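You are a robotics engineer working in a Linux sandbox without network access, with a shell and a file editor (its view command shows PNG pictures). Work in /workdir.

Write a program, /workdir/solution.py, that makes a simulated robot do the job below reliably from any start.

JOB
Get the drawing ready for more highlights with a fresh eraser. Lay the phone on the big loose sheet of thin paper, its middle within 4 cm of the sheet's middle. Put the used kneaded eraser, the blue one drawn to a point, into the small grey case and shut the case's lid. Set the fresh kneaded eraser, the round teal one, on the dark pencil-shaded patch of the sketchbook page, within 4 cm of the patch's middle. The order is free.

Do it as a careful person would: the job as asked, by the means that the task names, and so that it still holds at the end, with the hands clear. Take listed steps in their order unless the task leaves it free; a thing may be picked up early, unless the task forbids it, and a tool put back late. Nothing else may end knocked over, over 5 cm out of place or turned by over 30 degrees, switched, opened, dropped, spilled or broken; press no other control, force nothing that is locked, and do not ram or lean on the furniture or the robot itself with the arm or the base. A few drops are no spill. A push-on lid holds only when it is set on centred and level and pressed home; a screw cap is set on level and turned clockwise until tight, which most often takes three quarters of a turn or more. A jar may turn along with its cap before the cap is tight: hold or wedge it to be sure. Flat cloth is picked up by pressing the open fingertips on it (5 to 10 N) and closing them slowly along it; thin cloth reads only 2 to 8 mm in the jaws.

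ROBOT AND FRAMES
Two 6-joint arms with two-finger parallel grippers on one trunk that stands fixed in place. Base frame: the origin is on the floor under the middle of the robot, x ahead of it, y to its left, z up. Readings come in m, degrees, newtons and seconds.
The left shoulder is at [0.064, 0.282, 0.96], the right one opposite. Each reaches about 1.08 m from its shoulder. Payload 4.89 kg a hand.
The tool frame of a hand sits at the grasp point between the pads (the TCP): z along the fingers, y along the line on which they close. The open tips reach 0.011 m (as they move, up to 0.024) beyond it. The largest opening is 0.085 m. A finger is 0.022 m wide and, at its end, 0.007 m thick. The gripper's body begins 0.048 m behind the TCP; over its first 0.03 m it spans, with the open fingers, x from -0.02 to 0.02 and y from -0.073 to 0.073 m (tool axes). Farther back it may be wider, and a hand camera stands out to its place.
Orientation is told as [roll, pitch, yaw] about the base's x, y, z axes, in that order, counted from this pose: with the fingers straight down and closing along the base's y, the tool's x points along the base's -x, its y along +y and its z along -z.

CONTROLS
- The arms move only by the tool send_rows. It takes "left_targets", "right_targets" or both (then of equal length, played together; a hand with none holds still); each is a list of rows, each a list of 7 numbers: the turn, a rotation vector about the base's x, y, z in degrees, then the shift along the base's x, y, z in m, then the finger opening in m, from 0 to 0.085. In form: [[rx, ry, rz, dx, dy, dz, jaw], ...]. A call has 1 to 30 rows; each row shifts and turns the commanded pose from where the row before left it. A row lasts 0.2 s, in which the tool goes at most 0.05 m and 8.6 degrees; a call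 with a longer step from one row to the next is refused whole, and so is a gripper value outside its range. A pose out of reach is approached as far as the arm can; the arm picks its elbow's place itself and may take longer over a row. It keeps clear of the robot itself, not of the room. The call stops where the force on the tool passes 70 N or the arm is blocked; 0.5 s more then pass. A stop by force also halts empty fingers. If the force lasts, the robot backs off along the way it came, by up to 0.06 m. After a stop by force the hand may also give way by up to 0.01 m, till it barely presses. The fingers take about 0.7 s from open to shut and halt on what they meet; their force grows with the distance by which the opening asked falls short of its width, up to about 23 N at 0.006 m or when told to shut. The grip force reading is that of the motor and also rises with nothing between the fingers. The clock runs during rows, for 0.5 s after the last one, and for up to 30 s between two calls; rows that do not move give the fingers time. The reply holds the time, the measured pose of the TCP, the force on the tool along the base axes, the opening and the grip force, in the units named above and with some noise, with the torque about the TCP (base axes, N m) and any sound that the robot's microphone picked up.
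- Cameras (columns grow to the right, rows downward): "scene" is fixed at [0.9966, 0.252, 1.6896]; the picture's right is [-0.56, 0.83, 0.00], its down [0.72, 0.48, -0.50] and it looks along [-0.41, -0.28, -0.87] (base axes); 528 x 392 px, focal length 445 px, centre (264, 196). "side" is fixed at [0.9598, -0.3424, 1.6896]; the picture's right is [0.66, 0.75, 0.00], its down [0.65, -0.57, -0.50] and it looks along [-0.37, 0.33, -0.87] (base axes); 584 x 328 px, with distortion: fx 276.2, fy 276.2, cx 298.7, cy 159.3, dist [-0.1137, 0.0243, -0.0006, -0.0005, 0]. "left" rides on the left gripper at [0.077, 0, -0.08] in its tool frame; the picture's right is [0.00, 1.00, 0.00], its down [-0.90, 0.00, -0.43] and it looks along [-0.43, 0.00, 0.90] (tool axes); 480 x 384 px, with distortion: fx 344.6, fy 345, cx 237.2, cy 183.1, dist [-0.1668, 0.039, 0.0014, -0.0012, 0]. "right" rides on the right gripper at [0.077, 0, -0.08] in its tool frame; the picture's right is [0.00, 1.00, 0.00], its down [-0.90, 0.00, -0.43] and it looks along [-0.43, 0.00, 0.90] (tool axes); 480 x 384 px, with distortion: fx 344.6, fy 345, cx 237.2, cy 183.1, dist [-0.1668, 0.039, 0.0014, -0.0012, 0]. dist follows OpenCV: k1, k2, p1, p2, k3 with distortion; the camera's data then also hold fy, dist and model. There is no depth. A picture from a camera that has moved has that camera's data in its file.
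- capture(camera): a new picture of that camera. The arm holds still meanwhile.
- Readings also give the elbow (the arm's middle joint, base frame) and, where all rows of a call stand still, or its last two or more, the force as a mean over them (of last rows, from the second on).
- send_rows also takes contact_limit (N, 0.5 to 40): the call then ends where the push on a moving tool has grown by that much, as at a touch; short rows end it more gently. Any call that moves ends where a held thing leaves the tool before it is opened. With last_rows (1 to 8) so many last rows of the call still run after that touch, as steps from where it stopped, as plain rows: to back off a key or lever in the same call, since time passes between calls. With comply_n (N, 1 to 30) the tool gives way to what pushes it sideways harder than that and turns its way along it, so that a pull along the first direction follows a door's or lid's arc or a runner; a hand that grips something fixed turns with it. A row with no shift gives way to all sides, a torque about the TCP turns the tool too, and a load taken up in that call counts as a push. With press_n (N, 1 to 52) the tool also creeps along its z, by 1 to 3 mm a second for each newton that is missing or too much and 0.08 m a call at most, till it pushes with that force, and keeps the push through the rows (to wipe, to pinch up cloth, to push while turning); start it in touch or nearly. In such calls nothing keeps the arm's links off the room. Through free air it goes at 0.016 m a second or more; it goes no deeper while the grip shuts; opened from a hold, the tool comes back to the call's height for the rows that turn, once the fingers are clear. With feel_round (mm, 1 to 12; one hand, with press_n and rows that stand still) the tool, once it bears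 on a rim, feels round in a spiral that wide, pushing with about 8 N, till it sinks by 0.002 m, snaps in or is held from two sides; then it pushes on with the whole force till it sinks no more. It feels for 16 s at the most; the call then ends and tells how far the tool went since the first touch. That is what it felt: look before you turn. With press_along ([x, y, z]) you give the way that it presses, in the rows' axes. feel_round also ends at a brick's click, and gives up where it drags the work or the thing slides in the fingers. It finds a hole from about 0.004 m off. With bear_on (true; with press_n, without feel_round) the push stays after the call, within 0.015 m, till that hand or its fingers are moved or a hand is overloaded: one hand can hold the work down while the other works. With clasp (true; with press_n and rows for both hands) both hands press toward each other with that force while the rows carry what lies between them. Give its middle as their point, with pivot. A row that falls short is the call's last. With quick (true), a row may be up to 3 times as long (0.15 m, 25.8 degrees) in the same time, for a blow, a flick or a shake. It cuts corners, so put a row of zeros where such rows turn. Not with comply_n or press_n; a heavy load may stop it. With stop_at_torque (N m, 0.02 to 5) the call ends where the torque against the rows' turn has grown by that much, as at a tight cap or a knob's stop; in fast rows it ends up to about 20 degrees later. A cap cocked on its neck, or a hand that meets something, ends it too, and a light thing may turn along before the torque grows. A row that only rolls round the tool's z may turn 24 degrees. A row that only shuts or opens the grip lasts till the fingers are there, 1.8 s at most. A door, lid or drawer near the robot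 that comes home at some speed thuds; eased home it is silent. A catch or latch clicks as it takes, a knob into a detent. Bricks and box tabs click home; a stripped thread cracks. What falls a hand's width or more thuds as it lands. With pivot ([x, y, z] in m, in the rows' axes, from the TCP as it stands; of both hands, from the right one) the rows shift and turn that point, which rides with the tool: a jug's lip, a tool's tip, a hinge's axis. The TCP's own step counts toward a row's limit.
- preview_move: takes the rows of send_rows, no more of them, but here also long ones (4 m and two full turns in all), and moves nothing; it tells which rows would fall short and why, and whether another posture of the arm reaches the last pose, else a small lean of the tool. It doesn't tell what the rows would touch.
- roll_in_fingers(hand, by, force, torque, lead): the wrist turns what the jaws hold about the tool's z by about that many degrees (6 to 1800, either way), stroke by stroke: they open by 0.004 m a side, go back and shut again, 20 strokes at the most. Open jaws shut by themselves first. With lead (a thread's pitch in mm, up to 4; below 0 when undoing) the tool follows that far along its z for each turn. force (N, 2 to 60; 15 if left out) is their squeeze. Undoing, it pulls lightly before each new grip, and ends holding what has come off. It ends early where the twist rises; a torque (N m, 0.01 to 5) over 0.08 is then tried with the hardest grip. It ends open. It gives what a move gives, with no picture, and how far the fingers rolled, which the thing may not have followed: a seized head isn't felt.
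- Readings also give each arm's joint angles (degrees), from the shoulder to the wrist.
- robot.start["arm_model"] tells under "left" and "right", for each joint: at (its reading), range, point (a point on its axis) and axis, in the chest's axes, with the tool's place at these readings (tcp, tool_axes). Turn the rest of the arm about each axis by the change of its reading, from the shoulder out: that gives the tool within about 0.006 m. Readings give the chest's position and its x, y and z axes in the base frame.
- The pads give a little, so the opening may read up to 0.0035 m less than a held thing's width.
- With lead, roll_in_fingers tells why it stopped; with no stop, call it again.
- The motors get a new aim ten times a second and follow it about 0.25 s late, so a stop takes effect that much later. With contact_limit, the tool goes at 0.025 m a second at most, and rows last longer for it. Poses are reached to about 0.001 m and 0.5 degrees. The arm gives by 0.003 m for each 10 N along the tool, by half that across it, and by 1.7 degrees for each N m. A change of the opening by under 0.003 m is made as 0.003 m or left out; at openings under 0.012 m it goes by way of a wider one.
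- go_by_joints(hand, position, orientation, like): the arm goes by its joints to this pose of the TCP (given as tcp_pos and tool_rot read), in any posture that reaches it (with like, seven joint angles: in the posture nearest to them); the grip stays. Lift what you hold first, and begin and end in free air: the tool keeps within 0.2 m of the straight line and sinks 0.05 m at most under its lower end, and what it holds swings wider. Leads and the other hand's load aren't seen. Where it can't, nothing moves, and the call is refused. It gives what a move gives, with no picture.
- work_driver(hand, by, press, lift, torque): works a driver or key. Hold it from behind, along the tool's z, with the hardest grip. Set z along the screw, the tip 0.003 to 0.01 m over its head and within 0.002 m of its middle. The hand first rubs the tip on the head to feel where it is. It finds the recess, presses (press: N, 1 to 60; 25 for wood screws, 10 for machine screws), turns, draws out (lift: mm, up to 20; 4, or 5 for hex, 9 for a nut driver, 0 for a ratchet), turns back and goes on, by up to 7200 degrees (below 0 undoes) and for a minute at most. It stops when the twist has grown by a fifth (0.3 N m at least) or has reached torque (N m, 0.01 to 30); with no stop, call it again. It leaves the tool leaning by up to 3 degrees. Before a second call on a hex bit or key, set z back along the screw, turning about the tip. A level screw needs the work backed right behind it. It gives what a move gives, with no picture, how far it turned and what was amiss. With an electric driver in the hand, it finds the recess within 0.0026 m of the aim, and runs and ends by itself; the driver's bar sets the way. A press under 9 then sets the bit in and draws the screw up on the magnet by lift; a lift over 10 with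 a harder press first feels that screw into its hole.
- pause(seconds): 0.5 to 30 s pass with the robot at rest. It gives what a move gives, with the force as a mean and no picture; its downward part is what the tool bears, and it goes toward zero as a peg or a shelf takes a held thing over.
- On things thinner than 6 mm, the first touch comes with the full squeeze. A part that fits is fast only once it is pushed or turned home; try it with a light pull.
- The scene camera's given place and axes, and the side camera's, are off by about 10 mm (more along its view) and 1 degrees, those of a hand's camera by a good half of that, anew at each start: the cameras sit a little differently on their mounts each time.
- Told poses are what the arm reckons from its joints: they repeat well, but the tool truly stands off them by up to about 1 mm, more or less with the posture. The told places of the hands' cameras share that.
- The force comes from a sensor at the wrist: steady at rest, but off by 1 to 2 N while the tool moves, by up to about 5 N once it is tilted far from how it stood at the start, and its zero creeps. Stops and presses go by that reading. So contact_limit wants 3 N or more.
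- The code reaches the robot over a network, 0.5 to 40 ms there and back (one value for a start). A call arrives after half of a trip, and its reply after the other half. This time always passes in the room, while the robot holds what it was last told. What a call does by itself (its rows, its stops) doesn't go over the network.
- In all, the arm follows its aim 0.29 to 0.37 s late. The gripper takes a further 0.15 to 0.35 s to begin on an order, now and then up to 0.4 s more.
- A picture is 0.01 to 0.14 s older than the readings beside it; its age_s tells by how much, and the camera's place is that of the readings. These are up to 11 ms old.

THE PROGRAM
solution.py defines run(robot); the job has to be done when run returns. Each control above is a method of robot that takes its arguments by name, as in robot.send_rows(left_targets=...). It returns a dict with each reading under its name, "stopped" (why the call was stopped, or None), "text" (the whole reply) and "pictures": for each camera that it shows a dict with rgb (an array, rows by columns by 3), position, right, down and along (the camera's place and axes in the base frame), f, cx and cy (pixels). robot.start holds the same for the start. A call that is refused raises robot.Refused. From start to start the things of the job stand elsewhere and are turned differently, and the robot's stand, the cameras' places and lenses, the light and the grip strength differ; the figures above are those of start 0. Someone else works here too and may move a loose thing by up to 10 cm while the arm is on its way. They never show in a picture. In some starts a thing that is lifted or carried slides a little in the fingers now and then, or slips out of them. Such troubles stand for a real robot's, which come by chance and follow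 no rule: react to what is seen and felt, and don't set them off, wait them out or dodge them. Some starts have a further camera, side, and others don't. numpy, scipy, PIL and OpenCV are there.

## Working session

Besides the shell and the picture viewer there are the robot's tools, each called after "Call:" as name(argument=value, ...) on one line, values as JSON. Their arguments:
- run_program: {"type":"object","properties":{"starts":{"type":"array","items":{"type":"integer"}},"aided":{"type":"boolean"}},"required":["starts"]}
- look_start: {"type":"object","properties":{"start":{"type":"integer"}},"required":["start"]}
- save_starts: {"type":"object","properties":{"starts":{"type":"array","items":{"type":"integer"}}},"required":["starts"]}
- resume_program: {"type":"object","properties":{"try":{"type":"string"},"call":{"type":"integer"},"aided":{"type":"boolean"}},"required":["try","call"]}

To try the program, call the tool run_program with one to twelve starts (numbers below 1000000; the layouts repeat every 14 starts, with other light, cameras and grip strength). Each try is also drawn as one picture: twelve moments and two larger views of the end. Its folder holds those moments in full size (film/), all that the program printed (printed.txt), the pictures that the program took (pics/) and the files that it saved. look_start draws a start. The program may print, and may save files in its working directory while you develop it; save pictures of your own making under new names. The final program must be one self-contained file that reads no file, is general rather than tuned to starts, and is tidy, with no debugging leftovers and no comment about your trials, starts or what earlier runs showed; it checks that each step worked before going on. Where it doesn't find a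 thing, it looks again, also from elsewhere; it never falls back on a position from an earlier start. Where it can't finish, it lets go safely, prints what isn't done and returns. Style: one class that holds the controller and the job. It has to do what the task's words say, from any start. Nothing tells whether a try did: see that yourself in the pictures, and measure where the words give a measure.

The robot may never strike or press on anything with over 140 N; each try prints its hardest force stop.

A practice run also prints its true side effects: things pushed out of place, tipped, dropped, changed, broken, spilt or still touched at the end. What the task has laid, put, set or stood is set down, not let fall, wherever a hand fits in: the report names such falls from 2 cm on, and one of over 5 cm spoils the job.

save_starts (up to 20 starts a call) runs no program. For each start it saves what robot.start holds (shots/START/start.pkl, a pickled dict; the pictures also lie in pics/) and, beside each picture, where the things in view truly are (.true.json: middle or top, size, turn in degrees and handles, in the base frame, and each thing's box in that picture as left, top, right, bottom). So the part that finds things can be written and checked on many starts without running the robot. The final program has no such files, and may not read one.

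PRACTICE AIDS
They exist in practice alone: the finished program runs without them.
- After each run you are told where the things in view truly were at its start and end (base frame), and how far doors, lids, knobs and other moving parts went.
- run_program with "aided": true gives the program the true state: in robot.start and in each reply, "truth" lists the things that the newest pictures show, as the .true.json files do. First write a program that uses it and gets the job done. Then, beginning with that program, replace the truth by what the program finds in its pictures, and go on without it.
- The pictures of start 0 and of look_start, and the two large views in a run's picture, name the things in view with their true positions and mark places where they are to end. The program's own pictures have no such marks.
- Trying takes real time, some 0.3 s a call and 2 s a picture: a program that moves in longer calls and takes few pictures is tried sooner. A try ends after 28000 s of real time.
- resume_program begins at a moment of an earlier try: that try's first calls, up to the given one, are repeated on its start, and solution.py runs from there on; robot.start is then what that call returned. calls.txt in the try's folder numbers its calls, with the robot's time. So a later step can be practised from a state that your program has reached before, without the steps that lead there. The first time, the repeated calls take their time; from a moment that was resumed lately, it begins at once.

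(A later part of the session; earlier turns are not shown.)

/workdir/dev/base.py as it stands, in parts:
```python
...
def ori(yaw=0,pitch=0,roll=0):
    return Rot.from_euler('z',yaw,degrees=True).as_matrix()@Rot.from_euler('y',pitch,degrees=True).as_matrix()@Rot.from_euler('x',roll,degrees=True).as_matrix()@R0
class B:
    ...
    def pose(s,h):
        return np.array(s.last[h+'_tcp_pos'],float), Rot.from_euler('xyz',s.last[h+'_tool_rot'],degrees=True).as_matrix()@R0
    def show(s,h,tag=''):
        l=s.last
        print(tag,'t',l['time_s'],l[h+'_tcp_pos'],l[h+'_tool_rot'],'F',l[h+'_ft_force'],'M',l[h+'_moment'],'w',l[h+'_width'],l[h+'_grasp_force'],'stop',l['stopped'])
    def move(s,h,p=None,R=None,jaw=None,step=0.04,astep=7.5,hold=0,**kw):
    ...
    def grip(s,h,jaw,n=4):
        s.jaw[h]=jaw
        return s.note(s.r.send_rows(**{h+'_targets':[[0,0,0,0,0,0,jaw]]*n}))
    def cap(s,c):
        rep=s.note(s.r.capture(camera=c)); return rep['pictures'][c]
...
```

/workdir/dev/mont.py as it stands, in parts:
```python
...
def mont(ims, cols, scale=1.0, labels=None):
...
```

View /workdir/dev/a.png

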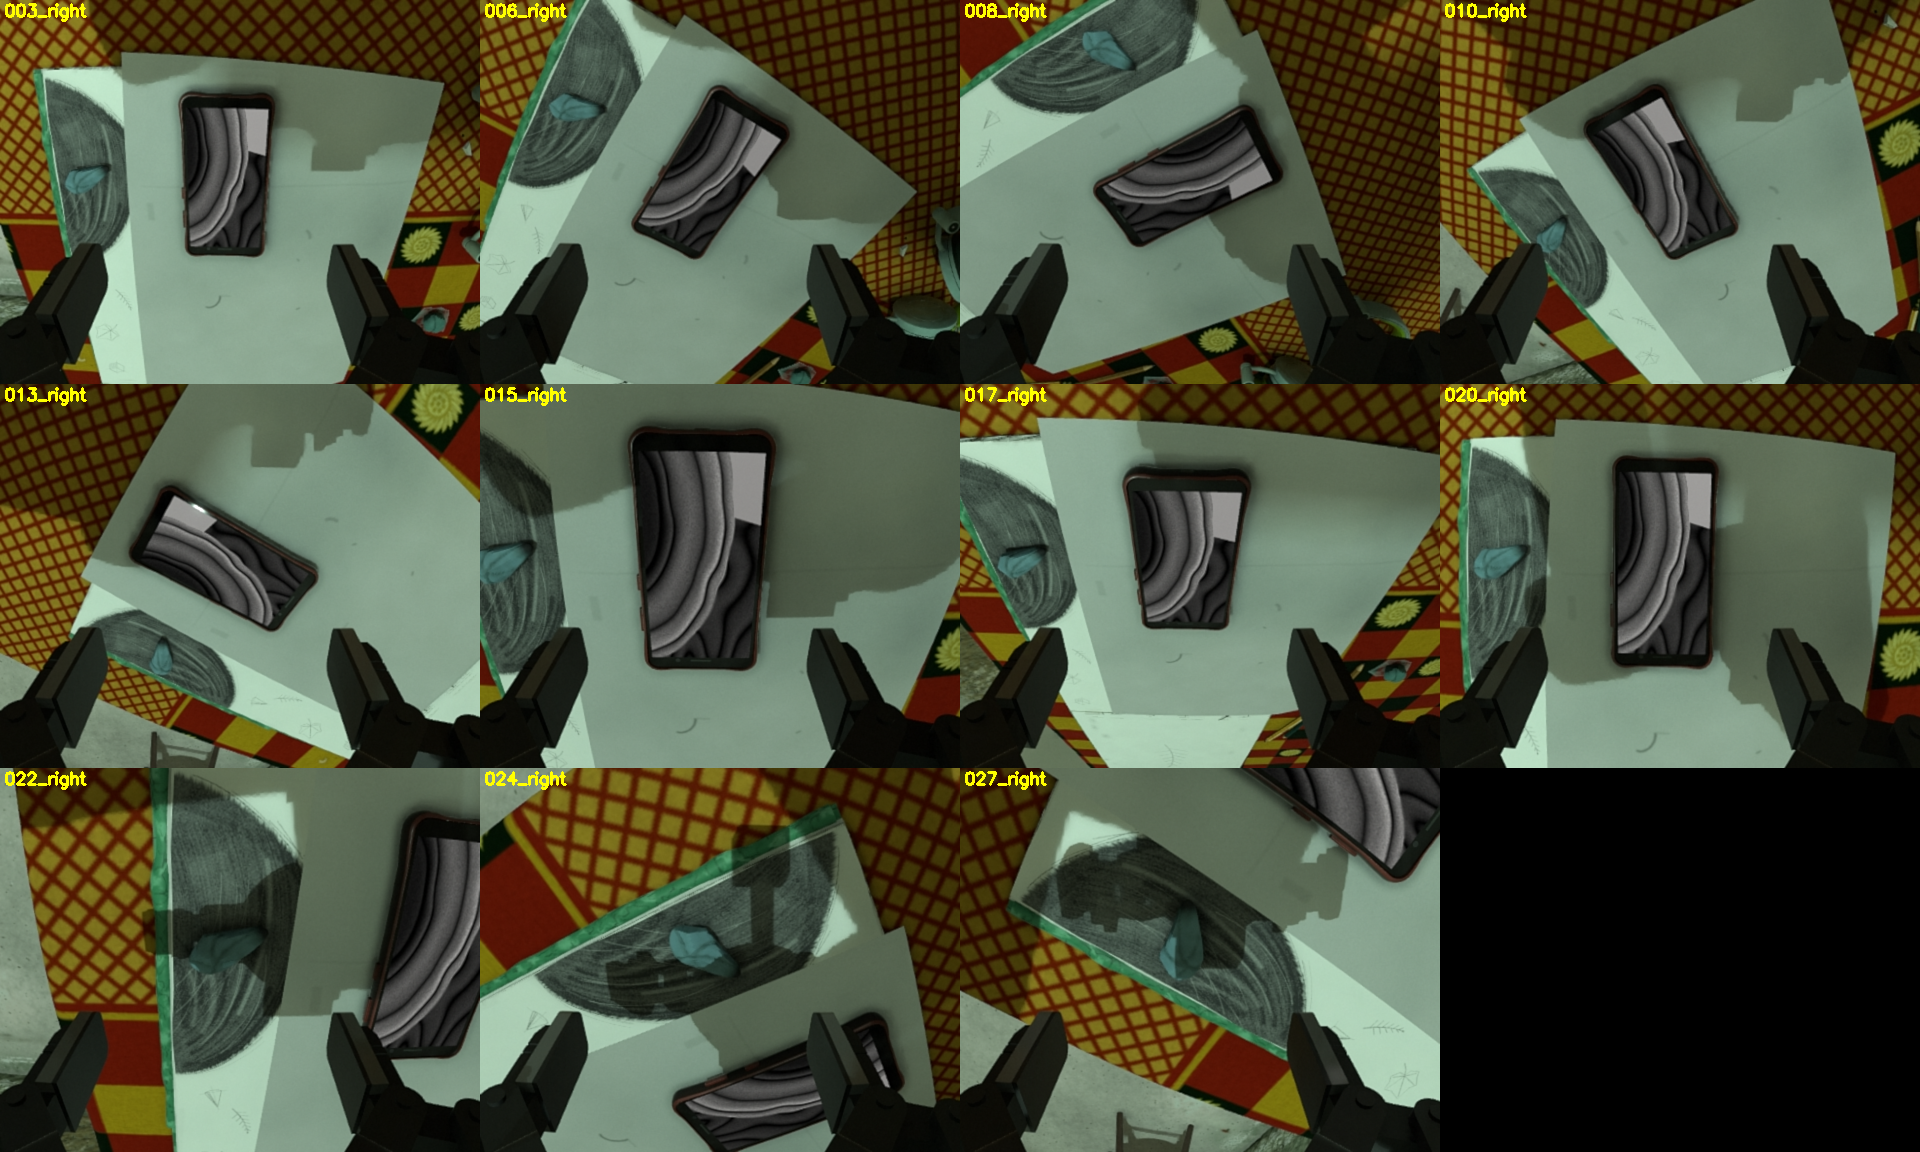

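View /workdir/dev/b.png

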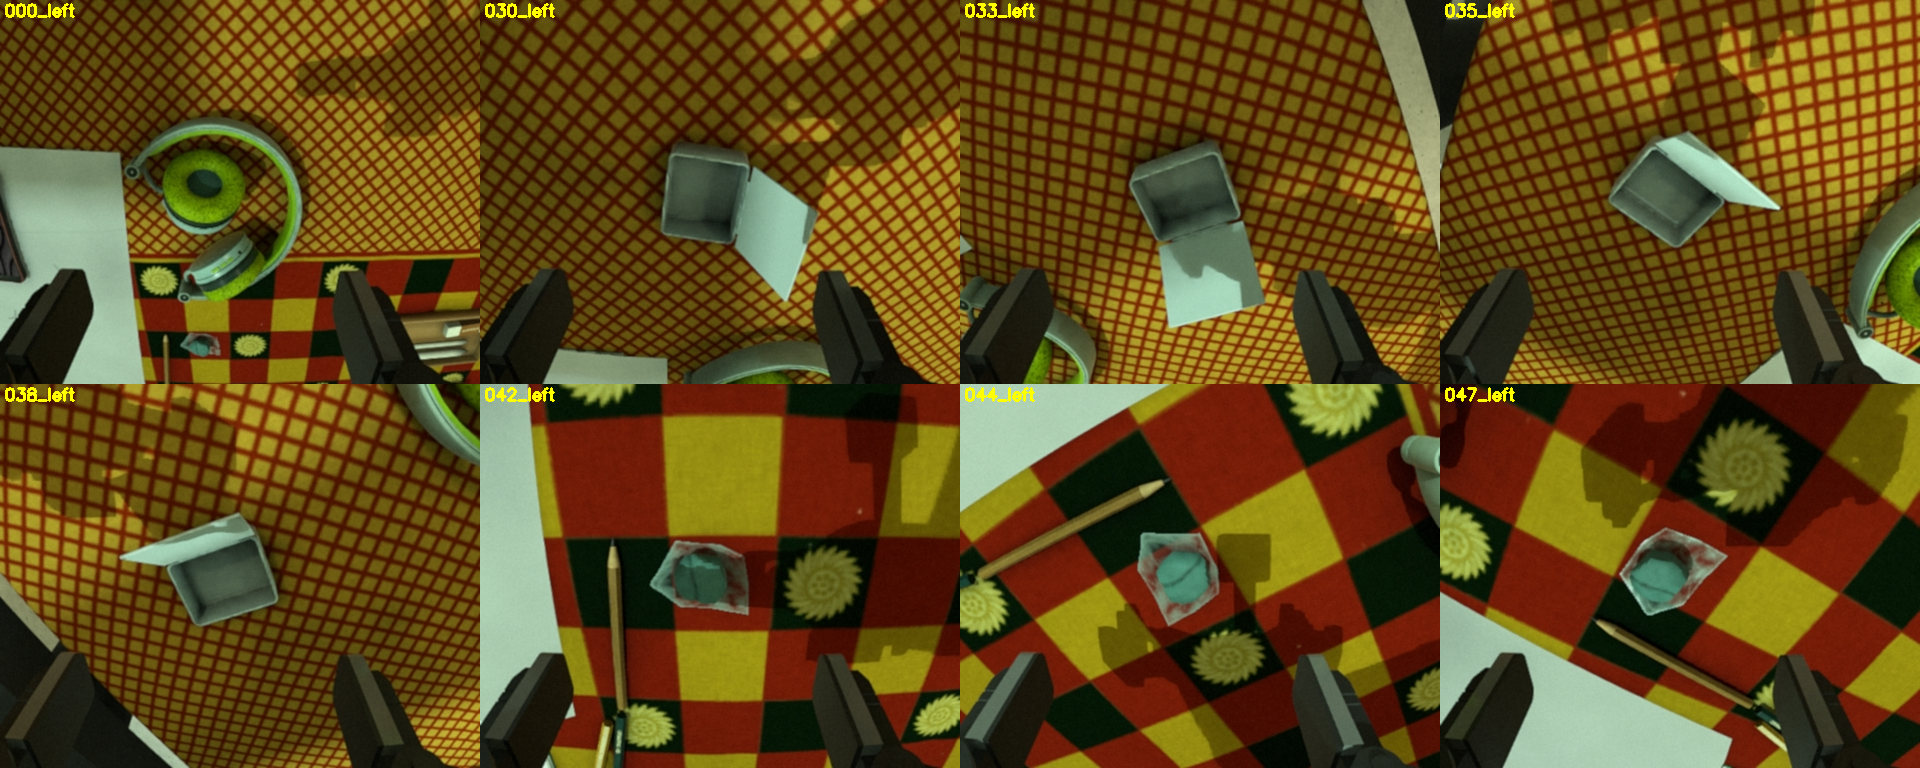

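```bash
cd /workdir; cat dev/base.py > solution.py; cat >> solution.py <<'E'
def run(robot):
    b=B(robot); h='right'
    def tr(n):
        b.cap('scene'); print('   ',b.T[n])
    b.move('left',[0.55,0.40,1.05])
    ph=np.array(b.T['mobile phone']['centre']); yaw=b.T['mobile phone']['yaw']+90
    u=np.array([np.cos(np.radians(yaw)),np.sin(np.radians(yaw)),0])
    g=ph-0.010*u
    b.move(h,[g[0],g[1],0.82],ori(yaw)); b.move(h,[g[0],g[1],0.795],ori(yaw)); b.show(h,'above'); b.cap(h)
    b.move(h,[g[0],g[1],0.770],ori(yaw),step=0.003,contact_limit=4); b.show(h,'touch'); print(b.last['text'][-300:])
    p,_=b.pose(h); b.move(h,p+[0,0,0.0045],ori(yaw)); b.show(h,'back'); b.cap(h)
    b.grip(h,0.070); b.show(h,'grip'); b.cap(h)
    p,_=b.pose(h); b.move(h,p+[0,0,0.03],ori(yaw),step=0.01,hold=3); b.show(h,'lift'); b.cap(h); tr('mobile phone')
    goal=np.array([0.76,-0.05,0])-0.01*u
    b.move(h,[goal[0],goal[1],p[2]+0.03],ori(yaw),step=0.02); b.show(h,'over')
    b.move(h,[goal[0],goal[1],p[2]-0.01],ori(yaw),step=0.003,contact_limit=4); b.show(h,'down')
    p,_=b.pose(h); b.grip(h,0.085); b.show(h,'open'); b.move(h,p+[0,0,0.06],ori(yaw),step=0.01); b.show(h,'up'); tr('mobile phone')
    # pointed eraser
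    pe=np.array(b.T['pointed kneaded eraser']['centre']); print(b.T['pointed kneaded eraser'])
    yaw=-90+17
    b.move(h,[pe[0],pe[1],0.84],ori(yaw),jaw=0.045); b.cap(h)
    b.move(h,[pe[0],pe[1],0.795],ori(yaw)); b.show(h,'above'); b.cap(h)
    b.move(h,[pe[0],pe[1],0.775],ori(yaw),step=0.003,contact_limit=4); b.show(h,'touch')
    p,_=b.pose(h); b.move(h,p+[0,0,0.0045],ori(yaw)); b.show(h,'back')
    for w in (0.030,0.026,0.023,0.020,0.017):
        b.grip(h,w); b.show(h,'grip %.3f'%w); b.cap(h); print(b.T['pointed kneaded eraser'])
    p,_=b.pose(h); b.move(h,p+[0,0,0.08],ori(yaw),step=0.01,hold=3); b.show(h,'lift'); b.cap(h); print(b.T['pointed kneaded eraser'])
    b.cap('scene')
E
```

```text
(no output)
```

Call:
run_program(starts=[5], aided=true)

```text
start 5: the program ran to its end; ended at 40 s after 36 calls; force stops 0; side effects: pointed eraser is still touched; picture: runs/006_start5/film.png
truly, at the start (base frame, m): mobile phone middle [0.649, -0.084, 0.771], turned -91.0 degrees; sketchbook middle [0.764, -0.101, 0.763], turned -91.0 degrees; pointed kneaded eraser middle [0.645, -0.216, 0.772]; eraser case middle [0.363, 0.15, 0.773], turned -10.0 degrees; eraser case lid middle [0.37, 0.191, 0.812], turned to 120.0 degrees (shut 0.0, open 120.0); round kneaded eraser middle [0.846, 0.178, 0.769]; plain ear cup middle [0.58, 0.199, 0.801], turned to 0.0 degrees (shut 0.0, open 95.0); headphones power key middle [0.652, 0.211, 0.831], slid to -0.0 (shut 0.0, open 0.001); folding headphones middle [0.618, 0.212, 0.784], turned -90.0 degrees; keyed ear cup middle [0.672, 0.22, 0.8], turned to 0.0 degrees (shut 0.0, open 95.0); white eraser chip middle [0.616, 0.152, 0.762], turned -90.0 degrees; phone volume key middle [0.688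, -0.124, 0.771], slid to -0.0 (shut 0.0, open 0.001); thin paper sheet middle [0.76, -0.045, 0.765], its own corners [[0.555, 0.108, 0.764], [0.535, -0.168, 0.765], [0.972, -0.199, 0.765], [0.964, 0.08, 0.765]], 100% lying open; clear wrapper middle [0.852, 0.183, 0.761], its own corners [[0.836, 0.202, 0.76], [0.827, 0.164, 0.76], [0.869, 0.165, 0.761], [0.874, 0.206, 0.762]], 100% lying open
truly, at the end (base frame, m): mobile phone middle [0.76, -0.05, 0.771], turned -91.0 degrees; sketchbook middle [0.764, -0.101, 0.763], turned -91.0 degrees; pointed kneaded eraser middle [0.645, -0.216, 0.853]; eraser case middle [0.363, 0.15, 0.773], turned -10.0 degrees; eraser case lid middle [0.37, 0.191, 0.812], turned to 120.0 degrees (shut 0.0, open 120.0); round kneaded eraser middle [0.846, 0.178, 0.769]; phone power key middle [0.771, -0.088, 0.771], slid to -0.0 (shut 0.0, open 0.001); thin paper sheet middle [0.761, -0.045, 0.765], its own corners [[0.555, 0.109, 0.764], [0.536, -0.168, 0.765], [0.973, -0.199, 0.765], [0.964, 0.08, 0.765]], 100% lying open; pencil shaving middle [0.923, -0.285, 0.761], turned -90.0 degrees; headphones power key middle [0.652, 0.211, 0.831], slid to -0.0 (shut 0.0, open 0.001); folding headphones middle [0.618, 0.212, 0.784], turned -90.0 degrees; plain ear cup middle [0.58, 0.199, 0.801], turned to 0.0 degrees (shut 0.0, open 95.0); keyed ear cup middle [0.672, 0.22, 0.8], turned to 0.0 degrees (shut 0.0, open 95.0); white block eraser middle [0.825, 0.57, 0.77], turned -84.0 degrees; wooden tool tray middle [0.85, 0.53, 0.769], turned -90.0 degrees; plain wooden pencil middle [0.889, 0.124, 0.763], turned 175.0 degrees
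truly, parts that move: eraser case lid turns from 0 (shut) to 120 (open) degrees: 120 at the start, 120 to 120 on the way, 120 at the end; plain ear cup turns from 0 (shut) to 95 (open) degrees: 0 at the start, 0 to 0 on the way, 0 at the end; headphones power key slides from 0 (shut) to 1 (open) mm: -0 at the start, -0 to -0 on the way, -0 at the end; keyed ear cup turns from 0 (shut) to 95 (open) degrees: 0 at the start, 0 to 0 on the way, 0 at the end; phone volume key slides from 0 (shut) to 1 (open) mm: -0 at the start, -0 to -0 on the way, -0 at the end; phone power key slides from 0 (shut) to 1 (open) mm: -0 at the start, -0 to -0 on the way, -0 at the end
197, 0.771], [0.653, -0.234, 0.771]], 'top_z': 0.782}
above t 25.0 [0.6448, -0.2161, 0.7943] [-0.3, -0.1, -72.9] F [0.0, -0.9, 0.3] M [0.12, 0.01, 0.01] w 0.0452 0.2 stop None
touch t 26.5 [0.6454, -0.2161, 0.7867] [-0.3, -0.1, -72.9] F [-0.9, -1.1, 1.6] M [0.15, -0.1, 0.01] w 0.0452 0.0 stop stopped in row 5 (right hand): the force on the tool changed by as much as was asked; the commanded pose now lies on the row's line, as far along as the tool got
back t 27.5 [0.6451, -0.216, 0.7913] [0.2, -0.1, -73.0] F [-0.2, -0.3, -0.2] M [0.05, -0.01, -0.01] w 0.0452 0.2 stop None
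grip 0.030 t 29.4 [0.6452, -0.216, 0.7914] [0.2, -0.1, -73.0] F [-0.1, -0.6, -0.4] M [0.09, 0.0, -0.01] w 0.0304 0.1 stop None
{'name': 'pointed kneaded eraser', 'centre': [0.645, -0.216, 0.772], 'corners': [[0.659, -0.223, 0.774], [0.636, -0.191, 0.771], [0.633, -0.197, 0.771], [0.653, -0.234, 0.771]], 'top_z': 0.782}
grip 0.026 t 31.3 [0.6452, -0.216, 0.7913] [0.2, -0.1, -73.0] F [-0.1, -0.5, -0.5] M [0.07, 0.0, -0.01] w 0.0264 0.1 stop None
{'name': 'pointed kneaded eraser', 'centre': [0.645, -0.216, 0.772], 'corners': [[0.659, -0.223, 0.774], [0.636, -0.191, 0.771], [0.633, -0.197, 0.771], [0.653, -0.234, 0.771]], 'top_z': 0.782}
grip 0.023 t 32.9 [0.6452, -0.216, 0.7914] [0.2, -0.1, -73.0] F [-0.1, -0.6, -0.4] M [0.11, -0.01, -0.01] w 0.0232 0.8 stop None
{'name': 'pointed kneaded eraser', 'centre': [0.645, -0.216, 0.772], 'corners': [[0.658, -0.228, 0.771], [0.641, -0.194, 0.771], [0.636, -0.191, 0.771], [0.638, -0.227, 0.772]], 'top_z': 0.782}
grip 0.020 t 34.8 [0.6452, -0.216, 0.7915] [0.3, -0.1, -73.0] F [0.0, -0.5, -0.3] M [0.07, 0.0, -0.01] w 0.0188 1.6 stop None
{'name': 'pointed kneaded eraser', 'centre': [0.645, -0.216, 0.773], 'corners': [[0.657, -0.229, 0.771], [0.639, -0.192, 0.769], [0.634, -0.193, 0.769], [0.649, -0.234, 0.769]], 'top_z': 0.782}
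grip 0.017 t 36.8 [0.6452, -0.216, 0.7917] [0.3, -0.1, -73.0] F [-0.2, -0.6, 0.0] M [0.09, -0.03, -0.01] w 0.0168 3.0 stop None
{'name': 'pointed kneaded eraser', 'centre': [0.645, -0.216, 0.773], 'corners': [[0.657, -0.229, 0.771], [0.639, -0.191, 0.77], [0.634, -0.193, 0.769], [0.649, -0.235, 0.769]], 'top_z': 0.783}
lift t 39.7 [0.6452, -0.2161, 0.8714] [-0.1, -0.1, -73.0] F [0.1, -0.7, -0.9] M [0.09, 0.0, -0.03] w 0.0164 2.1 stop None
{'name': 'pointed kneaded eraser', 'centre': [0.645, -0.216, 0.853], 'corners': [[0.657, -0.229, 0.851], [0.639, -0.191, 0.85], [0.633, -0.193, 0.849], [0.649, -0.235, 0.849]], 'top_z': 0.863}
```

```bash
cd /workdir; head -c 2600 runs/006_start5/printed.txt | cut -c1-260; cat > dev/pm.py <<'E'
import sys,glob,os; sys.path.insert(0,'/workdir/dev')
from geo import *; from mont import *
run=sys.argv[1]; pat=sys.argv[2] if len(sys.argv)>2 else '*'
a=int(sys.argv[3]) if len(sys.argv)>3 else 0; b=int(sys.argv[4]) if len(sys.argv)>4 else 999
sc=float(sys.argv[5]) if len(sys.argv)>5 else 0.75
d=glob.glob(f'/workdir/runs/{run}*')[0]
f=[x for x in sorted(glob.glob(f'{d}/pics/*_{pat}.png')) if a<=int(os.path.basename(x).split('_')[0])<=b]
print([os.path.basename(x)[:-4] for x in f])
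cols=max(1,min(len(f),int(1500/(480*sc))))
cv2.imwrite('/workdir/dev/a.png',mont([cv2.imread(x) for x in f],cols,sc,[os.path.basename(x)[:-4] for x in f]))
E
python3 dev/pm.py 006 right 1 999
```

```text
above t 4.8 [0.6387, -0.0838, 0.7945] [0.3, 0.1, -1.0] F [0.3, -0.6, 0.2] M [0.09, 0.03, 0.0] w 0.0852 0.0 stop None
touch t 7.2 [0.6393, -0.0838, 0.7768] [0.2, 0.1, -1.0] F [-0.1, -0.1, 0.3] M [0.02, 0.0, 0.0] w 0.0852 0.4 stop stopped in row 9 (right hand): the force on the tool changed by as much as was asked; the commanded pose now lies on the row's line, as far along as
the tool's z of: [150.0, -190.0]
chest position: [-0.0001, 0.0001, 0.9599]
chest axes: [[1.0, 0.0, 0.0], [0.0, 1.0, 0.0], [0.0, 0.0, 1.0]]
stopped in row 9 (right hand): the force on the tool changed by as much as was asked; the commanded pose now lies on the row's line, as far along as the tool got
back t 8.1 [0.6394, -0.0838, 0.781] [-0.3, -0.1, -1.0] F [-0.7, -0.5, -0.3] M [0.07, -0.12, -0.01] w 0.0852 0.0 stop None
grip t 10.1 [0.6393, -0.0838, 0.781] [-0.3, -0.1, -1.0] F [-0.7, -0.4, -0.5] M [0.0, -0.07, -0.02] w 0.0788 29.5 stop None
lift t 12.2 [0.6388, -0.0839, 0.8109] [0.2, 0.0, -1.0] F [0.0, -0.7, -2.6] M [0.08, 0.01, -0.03] w 0.0788 29.4 stop None
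    {'name': 'mobile phone', 'centre': [0.648, -0.084, 0.801], 'size': [0.079, 0.162, 0.012], 'yaw': -91.0, 'tilt': 1, 'foot_top_z': [0.795, 0.808]}
over t 14.2 [0.7499, -0.0492, 0.811] [0.2, 0.1, -1.0] F [-0.4, -0.6, -2.3] M [0.08, -0.06, -0.01] w 0.0788 29.5 stop None
down t 17.2 [0.7504, -0.0494, 0.7811] [-0.3, -0.2, -1.0] F [0.3, -0.7, -0.5] M [0.09, 0.02, -0.01] w 0.0788 29.1 stop stopped in row 13 (right hand): the force on the tool changed by as much as was asked; the commanded pose now lies on the row's line, as far a
open t 19.2 [0.7504, -0.0494, 0.7811] [-0.3, -0.2, -1.0] F [-0.2, -0.7, -0.2] M [0.1, -0.03, -0.01] w 0.0852 0.0 stop None
up t 21.1 [0.7502, -0.049, 0.8414] [0.2, -0.1, -1.0] F [-0.5, -0.2, 0.0] M [0.03, -0.08, -0.02] w 0.0852 0.0 stop None
    {'name': 'mobile phone', 'centre': [0.76, -0.05, 0.771], 'size': [0.079, 0.162, 0.012], 'yaw': -91.0, 'tilt': 0, 'foot_top_z': [0.765, 0.777]}
{'name': 'pointed kneaded eraser', 'centre': [0.645, -0.216, 0.772], 'corners': [[0.659, -0.223, 0.774], [0.636, -0.191, 0.771], [0.633, -0.197, 0.771], [0.653, -0.234, 0.771]], 'top_z': 0.782}
above t 25.0 [0.6448, -0.2161, 0.7943] [-0.3, -0.1, -72.9] F [0.0, -0.9, 0.3] M [0.12, 0.01, 0.01] w 0.0452 0.2 stop None
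touch t 26.5 [0.6454, -0.2161, 0.7867] [-0.3, -0.1, -72.9] F [-0.9, -1.1, 1.6] M [0.15, -0.1, 0.01] w 0.0452 0.0 stop stopped in row 5 (right hand): the force on the tool changed by as much as was asked; the commanded pose now lies on the row's line, as far al
back 
['004_right', '008_right', '010_right', '013_right', '022_right', '024_right', '029_right', '031_right', '034_right', '036_right', '038_right', '041_right']
```

View /workdir/dev/a.png

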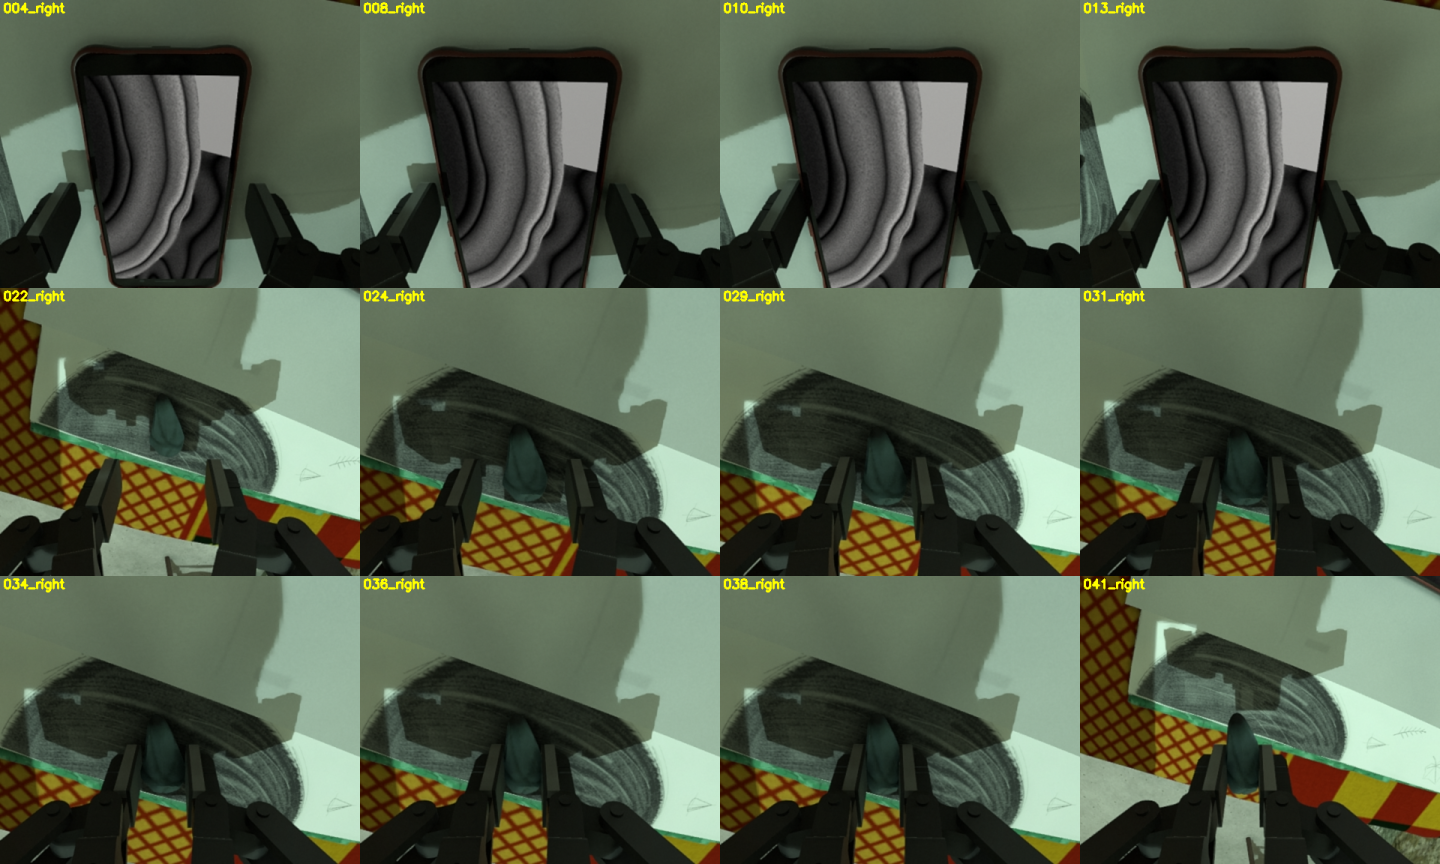

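```bash
cd /workdir; tail -3 runs/006_start5/calls.txt; cat dev/base.py > solution.py; cat >> solution.py <<'E'
def run(robot):
    b=B(robot); h='right'
    b.jaw[h]=0.017
    def tr():
        b.cap(h); 
        for n,k in (('eraser case','yaw'),('eraser case lid','now'),('pointed kneaded eraser','top_z')):
            print('      ',n[-8:],b.T[n]['centre'],b.T[n][k],b.T[n].get('tilt'),end='')
        print()
    b.cap('scene')
    b.move('left',[0.55,0.55,1.05])
    c=np.array(b.T['eraser case']['centre']); cy=b.T['eraser case']['yaw']
    a=np.array([np.cos(np.radians(cy)),np.sin(np.radians(cy)),0]); n=np.array([-a[1],a[0],0]); z=np.array([0,0,1.])
    c[2]=0
    R=ori(cy)
    off=-0.002*a
    b.move(h,[0.55,-0.15,0.92]); b.move(h,c+off+0.88*z,R); tr()
    b.move(h,c+off+0.82*z,R,step=0.02); b.show(h,'above'); tr()
    b.move(h,c+off+0.78*z,R,step=0.003,contact_limit=3); b.show(h,'down'); tr()
    b.grip(h,0.024); b.show(h,'open'); tr()
    b.move(h,c+off+0.88*z,R,step=0.01); b.show(h,'up'); tr()
    R=ori(cy+90)
    b.move(h,c+0.075*n+0.89*z,R,jaw=0.0,hold=2); b.show(h,'behind'); 
    b.move(h,c+0.075*n+(0.822+0.024)*z,R,step=0.02); b.show(h,'behind'); tr()
    for d,zz in ((0.055,0.822),(0.04,0.822),(0.025,0.822),(0.01,0.820),(-0.002,0.808),(-0.008,0.796)):
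        b.move(h,c+d*n+(zz+0.024)*z,R,step=0.005); b.show(h,'push %.3f'%d); tr()
    b.move(h,c-0.01*n+(0.780+0.024)*z,R,step=0.002,contact_limit=4); b.show(h,'press'); print(b.last['text'][-200:]); tr()
    b.move(h,c-0.01*n+0.88*z,R,step=0.01); tr()
E
```

```text
34 39.7 s send_rows
35 39.7 s capture
36 39.8 s capture
```

Call:
resume_program(try="006_start5", call=36, aided=true)

```text
start 5: the program ran to its end; ended at 73 s after 32 calls; force stops 0; side effects: none; picture: runs/007_start5/film.png
truly, at the start (base frame, m): mobile phone middle [0.649, -0.084, 0.771], turned -91.0 degrees; sketchbook middle [0.764, -0.101, 0.763], turned -91.0 degrees; pointed kneaded eraser middle [0.645, -0.216, 0.772]; eraser case middle [0.363, 0.15, 0.773], turned -10.0 degrees; eraser case lid middle [0.37, 0.191, 0.812], turned to 120.0 degrees (shut 0.0, open 120.0); round kneaded eraser middle [0.846, 0.178, 0.769]; plain ear cup middle [0.58, 0.199, 0.801], turned to 0.0 degrees (shut 0.0, open 95.0); headphones power key middle [0.652, 0.211, 0.831], slid to -0.0 (shut 0.0, open 0.001); folding headphones middle [0.618, 0.212, 0.784], turned -90.0 degrees; keyed ear cup middle [0.672, 0.22, 0.8], turned to 0.0 degrees (shut 0.0, open 95.0); white eraser chip middle [0.616, 0.152, 0.762], turned -90.0 degrees; phone volume key middle [0.688, -0.124, 0.771], slid to -0.0 (shut 0.0, open 0.001); thin paper sheet middle [0.76, -0.045, 0.765], its own corners [[0.555, 0.108, 0.764], [0.535, -0.168, 0.765], [0.972, -0.199, 0.765], [0.964, 0.08, 0.765]], 100% lying open; clear wrapper middle [0.852, 0.183, 0.761], its own corners [[0.836, 0.202, 0.76], [0.827, 0.164, 0.76], [0.869, 0.165, 0.761], [0.874, 0.206, 0.762]], 100% lying open
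truly, at the end (base frame, m): mobile phone middle [0.76, -0.05, 0.771], turned -91.0 degrees; sketchbook middle [0.764, -0.101, 0.763], turned -91.0 degrees; pointed kneaded eraser middle [0.361, 0.152, 0.77]; eraser case middle [0.363, 0.154, 0.773], turned -5.0 degrees; eraser case lid middle [0.363, 0.152, 0.787], turned to -0.0 degrees (shut 0.0, open 120.0); round kneaded eraser middle [0.846, 0.178, 0.769]; plain ear cup middle [0.58, 0.199, 0.801], turned to 0.0 degrees (shut 0.0, open 95.0); folding headphones middle [0.618, 0.212, 0.784], turned -90.0 degrees; headphones power key middle [0.652, 0.211, 0.831], slid to -0.0 (shut 0.0, open 0.001); keyed ear cup middle [0.672, 0.22, 0.8], turned to 0.0 degrees (shut 0.0, open 95.0); white block eraser middle [0.825, 0.57, 0.77], turned -84.0 degrees; wooden tool tray middle [0.85, 0.53, 0.769], turned -90.0 degrees; thin blending stump middle [0.862, 0.53, 0.768], turned -90.0 degrees; thick blending stump middle [0.883, 0.53, 0.77], turned -90.0 degrees
truly, parts that move: eraser case lid turns from 0 (shut) to 120 (open) degrees: 120 at the start, -0 to 120 on the way, -0 at the end; plain ear cup turns from 0 (shut) to 95 (open) degrees: 0 at the start, 0 to 0 on the way, 0 at the end; headphones power key slides from 0 (shut) to 1 (open) mm: -0 at the start, -0 to -0 on the way, -0 at the end; keyed ear cup turns from 0 (shut) to 95 (open) degrees: 0 at the start, 0 to 0 on the way, 0 at the end; phone volume key slides from 0 (shut) to 1 (open) mm: -0 at the start, -0 to -0 on the way, -0 at the end
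-0.9, 0.1] M [0.13, -0.07, 0.0] w 0.0 30.1 stop None
       ser case [0.363, 0.155, 0.773] -5.0 0       case lid [0.367, 0.196, 0.813] 118.5 None       d eraser [0.361, 0.152, 0.77] 0.78 None
push 0.055 t 61.5 [0.3722, 0.204, 0.846] [-0.3, 0.0, 80.3] F [-0.7, 0.0, -0.1] M [0.01, -0.08, 0.01] w 0.0 29.7 stop None
       ser case [0.363, 0.155, 0.773] -5.0 0       case lid [0.366, 0.187, 0.816] 101.0 None       d eraser [0.361, 0.152, 0.77] 0.78 None
push 0.040 t 62.8 [0.3698, 0.1895, 0.8461] [0.1, 0.2, 79.8] F [0.2, 0.3, -0.3] M [-0.03, 0.04, 0.0] w 0.0 30.2 stop None
       ser case [0.363, 0.155, 0.773] -5.0 0       case lid [0.365, 0.178, 0.816] 83.5 None       d eraser [0.361, 0.152, 0.77] 0.78 None
push 0.025 t 64.4 [0.367, 0.1747, 0.8457] [0.1, 0.1, 79.9] F [0.3, 0.1, -0.3] M [0.0, 0.05, -0.01] w 0.0 29.8 stop None
       ser case [0.363, 0.155, 0.773] -5.0 0       case lid [0.364, 0.168, 0.813] 61.6 None       d eraser [0.361, 0.152, 0.77] 0.78 None
push 0.010 t 65.9 [0.3649, 0.1594, 0.8448] [0.1, 0.1, 80.4] F [0.0, 0.0, 0.5] M [0.01, 0.01, 0.0] w 0.0 29.5 stop None
       ser case [0.363, 0.155, 0.773] -5.0 0       case lid [0.364, 0.161, 0.808] 44.8 None       d eraser [0.361, 0.152, 0.77] 0.78 None
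push -0.002 t 67.5 [0.3627, 0.1483, 0.8323] [-0.4, -0.1, 79.9] F [-0.2, -0.4, 0.3] M [0.07, -0.03, 0.0] w 0.0 29.7 stop None
       ser case [0.363, 0.155, 0.773] -5.0 0       case lid [0.363, 0.155, 0.8] 25.1 None       d eraser [0.361, 0.152, 0.77] 0.78 None
push -0.008 t 68.8 [0.3617, 0.1421, 0.8196] [0.1, 0.1, 79.9] F [-0.3, -0.1, 0.1] M [0.01, -0.04, 0.01] w 0.0 29.6 stop None
       ser case [0.363, 0.155, 0.773] -5.0 0       case lid [0.363, 0.153, 0.792] 9.0 None       d eraser [0.361, 0.152, 0.77] 0.78 None
press t 70.7 [0.3611, 0.1415, 0.8115] [0.1, 0.1, 79.9] F [0.0, -0.2, 2.1] M [0.04, -0.02, 0.01] w 0.0 26.8 stop stopped in row 7 (right hand): the force on the tool changed by as much as was asked; the commanded pose now lies on the row's line, as far along as the tool got
.0, 0.0], [0.0, 0.0, 1.0]]
heard: thud
stopped in row 7 (right hand): the force on the tool changed by as much as was asked; the commanded pose now lies on the row's line, as far along as the tool got
       ser case [0.363, 0.154, 0.773] -5.0 0       case lid [0.363, 0.152, 0.787] -0.0 None       d eraser [0.361, 0.152, 0.77] 0.78 None
       ser case [0.363, 0.154, 0.773] -5.0 0       case lid [0.363, 0.152, 0.787] -0.0 None       d eraser [0.361, 0.152, 0.77] 0.78 None
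```

```bash
cd /workdir; head -12 runs/007_start5/printed.txt | cut -c1-200; python3 dev/pm.py 007 right 1 999
```

```text
       ser case [0.363, 0.15, 0.773] -10.0 0       case lid [0.37, 0.191, 0.812] 120.0 None       d eraser [0.361, 0.15, 0.862] 0.871 None
above t 46.9 [0.3615, 0.1502, 0.8199] [0.0, -0.3, -9.9] F [0.2, -0.7, 0.2] M [0.1, 0.02, 0.0] w 0.0164 2.6 stop None
       ser case [0.363, 0.15, 0.773] -10.0 0       case lid [0.37, 0.191, 0.812] 120.0 None       d eraser [0.362, 0.15, 0.801] 0.811 None
down t 50.4 [0.3618, 0.1503, 0.7872] [-0.2, 0.2, -9.9] F [0.1, -0.5, 1.4] M [0.08, -0.01, 0.0] w 0.0164 1.7 stop stopped in row 14 (right hand): the force on the tool changed by as much as was asked; 
       ser case [0.363, 0.15, 0.773] -10.0 0       case lid [0.37, 0.191, 0.812] 120.0 None       d eraser [0.361, 0.15, 0.769] 0.779 None
open t 52.3 [0.3617, 0.1502, 0.7882] [0.0, 0.2, -9.9] F [0.4, 0.1, 2.3] M [0.14, 0.06, 0.0] w 0.0228 0.1 stop None
       ser case [0.363, 0.151, 0.774] -10.0 2       case lid [0.371, 0.193, 0.812] 120.0 None       d eraser [0.361, 0.15, 0.77] 0.78 None
up t 55.0 [0.3607, 0.1494, 0.8796] [-0.2, 0.2, -9.9] F [-0.8, -0.4, -1.1] M [0.06, -0.12, -0.03] w 0.0228 0.0 stop None
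       ser case [0.362, 0.149, 0.865] -10.0 2       case lid [0.369, 0.192, 0.903] 120.0 None       d eraser [0.36, 0.148, 0.862] 0.872 None
behind t 58.6 [0.376, 0.2247, 0.8903] [0.4, -0.2, 79.8] F [0.4, -1.3, 0.2] M [0.17, 0.05, -0.01] w 0.0 30.1 stop None
behind t 59.9 [0.3764, 0.2237, 0.8457] [0.0, -0.3, 79.8] F [-0.4, -0.9, 0.1] M [0.13, -0.07, 0.0] w 0.0 30.1 stop None
       ser case [0.363, 0.155, 0.773] -5.0 0       case lid [0.367, 0.196, 0.813] 118.5 None       d eraser [0.361, 0.152, 0.77] 0.78 None
['049_right', '051_right', '053_right', '056_right', '058_right', '062_right', '064_right', '066_right', '069_right', '071_right', '073_right', '075_right', '078_right', '080_right']
```

View /workdir/dev/a.png

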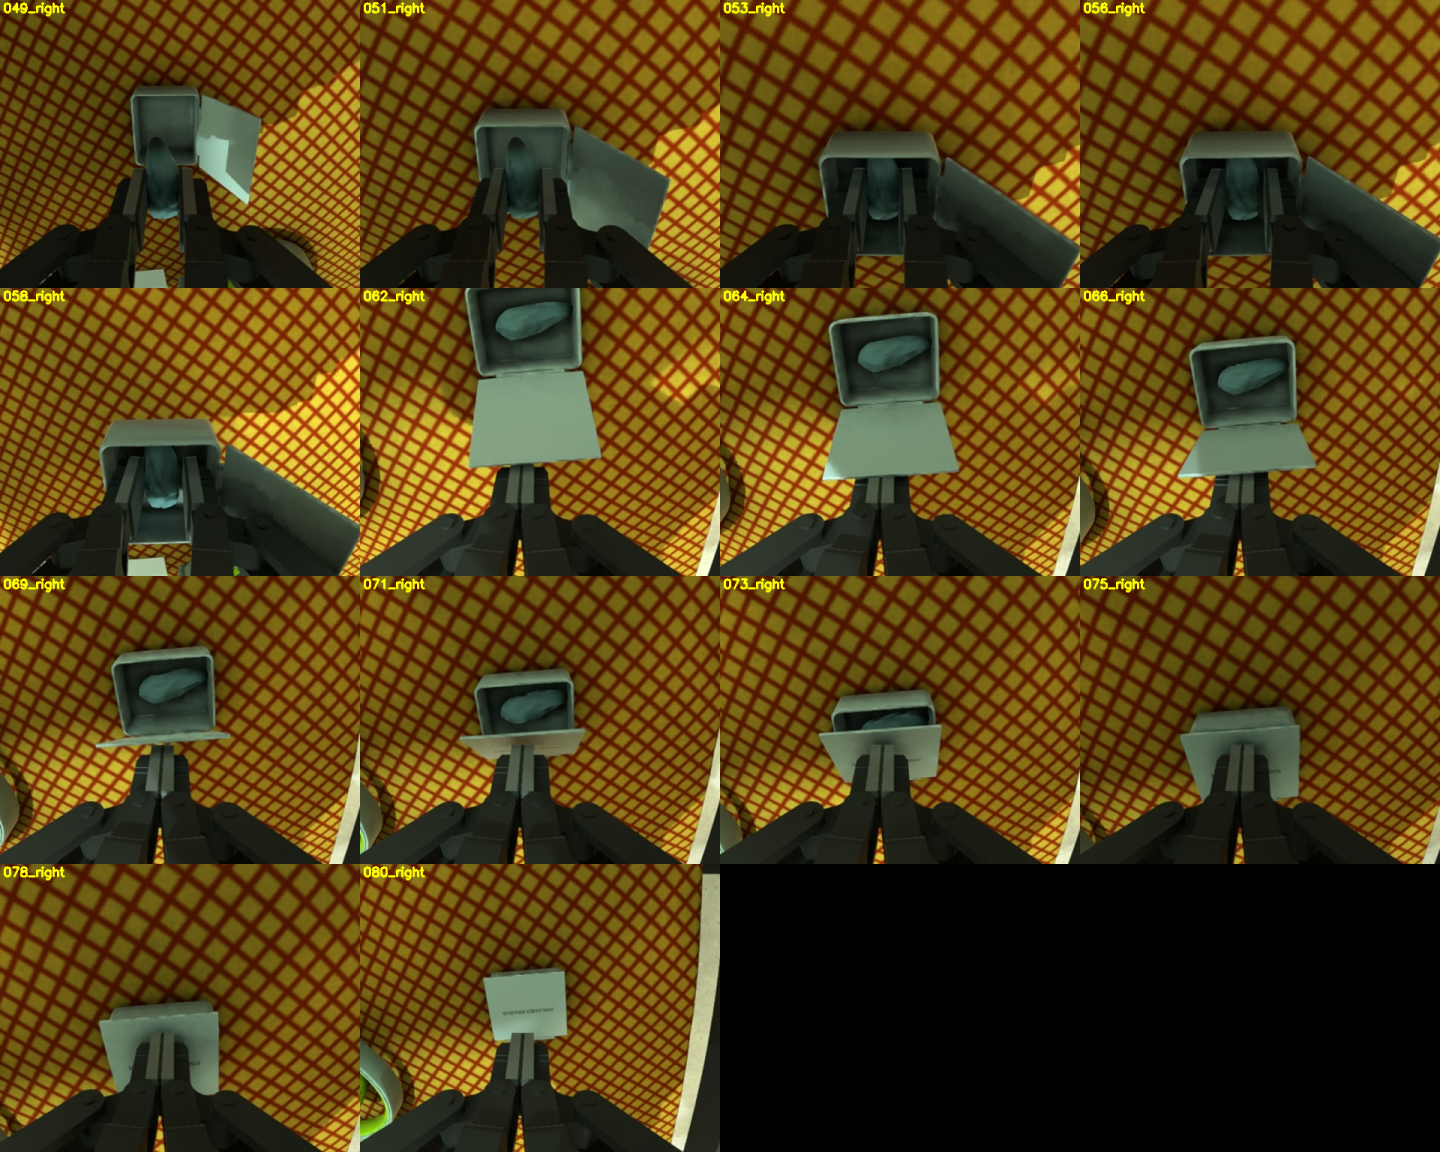

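```bash
cd /workdir; cat dev/base.py > solution.py; cat >> solution.py <<'E'
def ext(w):
    return 0.011+0.0575*(np.sqrt(1-(0.643-(0.085-w)/0.115)**2)-0.766)
def run(robot):
    b=B(robot); h='left'
    z=np.array([0,0,1.])
    for cy_off,jaw in ((0,0.045),(90,0.055)):
      for depth in (0.006,0.011,0.015,0.018,0.021):
        b.cap('scene')
        c=np.array(b.T['eraser case']['centre']); cy=b.T['eraser case']['yaw']; c[2]=0
        R=ori(cy+cy_off)
        if depth==0.006:
            b.move(h,c+0.90*z,R,jaw=0.015,hold=2)
        b.move(h,c+(0.786-depth+0.0235)*z,R,step=0.01)
        b.grip(h,jaw,5); w=b.last['left_width']; b.cap('scene')
        print(cy_off,depth,'tipdepth',round(0.786-(b.last['left_tcp_pos'][2]-ext(w)),4),'w',w,b.last['left_ft_force'],b.T['eraser case']['centre'],b.T['eraser case']['tilt'],b.T['eraser case lid']['now'])
        if depth==0.015: b.cap(h)
        b.grip(h,0.015,4)
      b.move(h,c+0.90*z,R)
    n='round kneaded eraser'
    re=np.array(b.T[n]['centre']); re[2]=0
    b.move(h,[0.6,0.15,0.95],ori(0),jaw=0.05); b.move(h,re+0.88*z); b.move(h,re+(0.7645+0.0245)*z,ori(0),step=0.02); b.cap(h)
    for w in (0.036,0.032,0.029,0.026,0.023,0.020):
        b.grip(h,w); b.show(h,'grip %.3f'%w); b.cap(h); print(b.T[n]['centre'],b.T[n]['top_z'])
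    b.move(h,re+0.83*z,step=0.01,hold=3); b.show(h); b.cap(h); print(b.T[n],b.T['clear wrapper']['centre'])
    b.move('right',[0.45,-0.55,1.05])
    b.move(h,[0.68,-0.15,0.83],ori(0)); b.show(h); b.cap(h)
    b.move(h,[0.68,-0.15,0.77],ori(0),step=0.003,contact_limit=3); b.show(h); b.cap(h);print(b.T[n])
    b.grip(h,0.04); b.move(h,[0.68,-0.15,0.86],ori(0),step=0.02); b.cap(h); print(b.T[n])
    print(robot.preview_move(left_targets=[[0,0,0,0.05,-0.15,-0.07,0.04]]))
E
```

```text
(no output)
```

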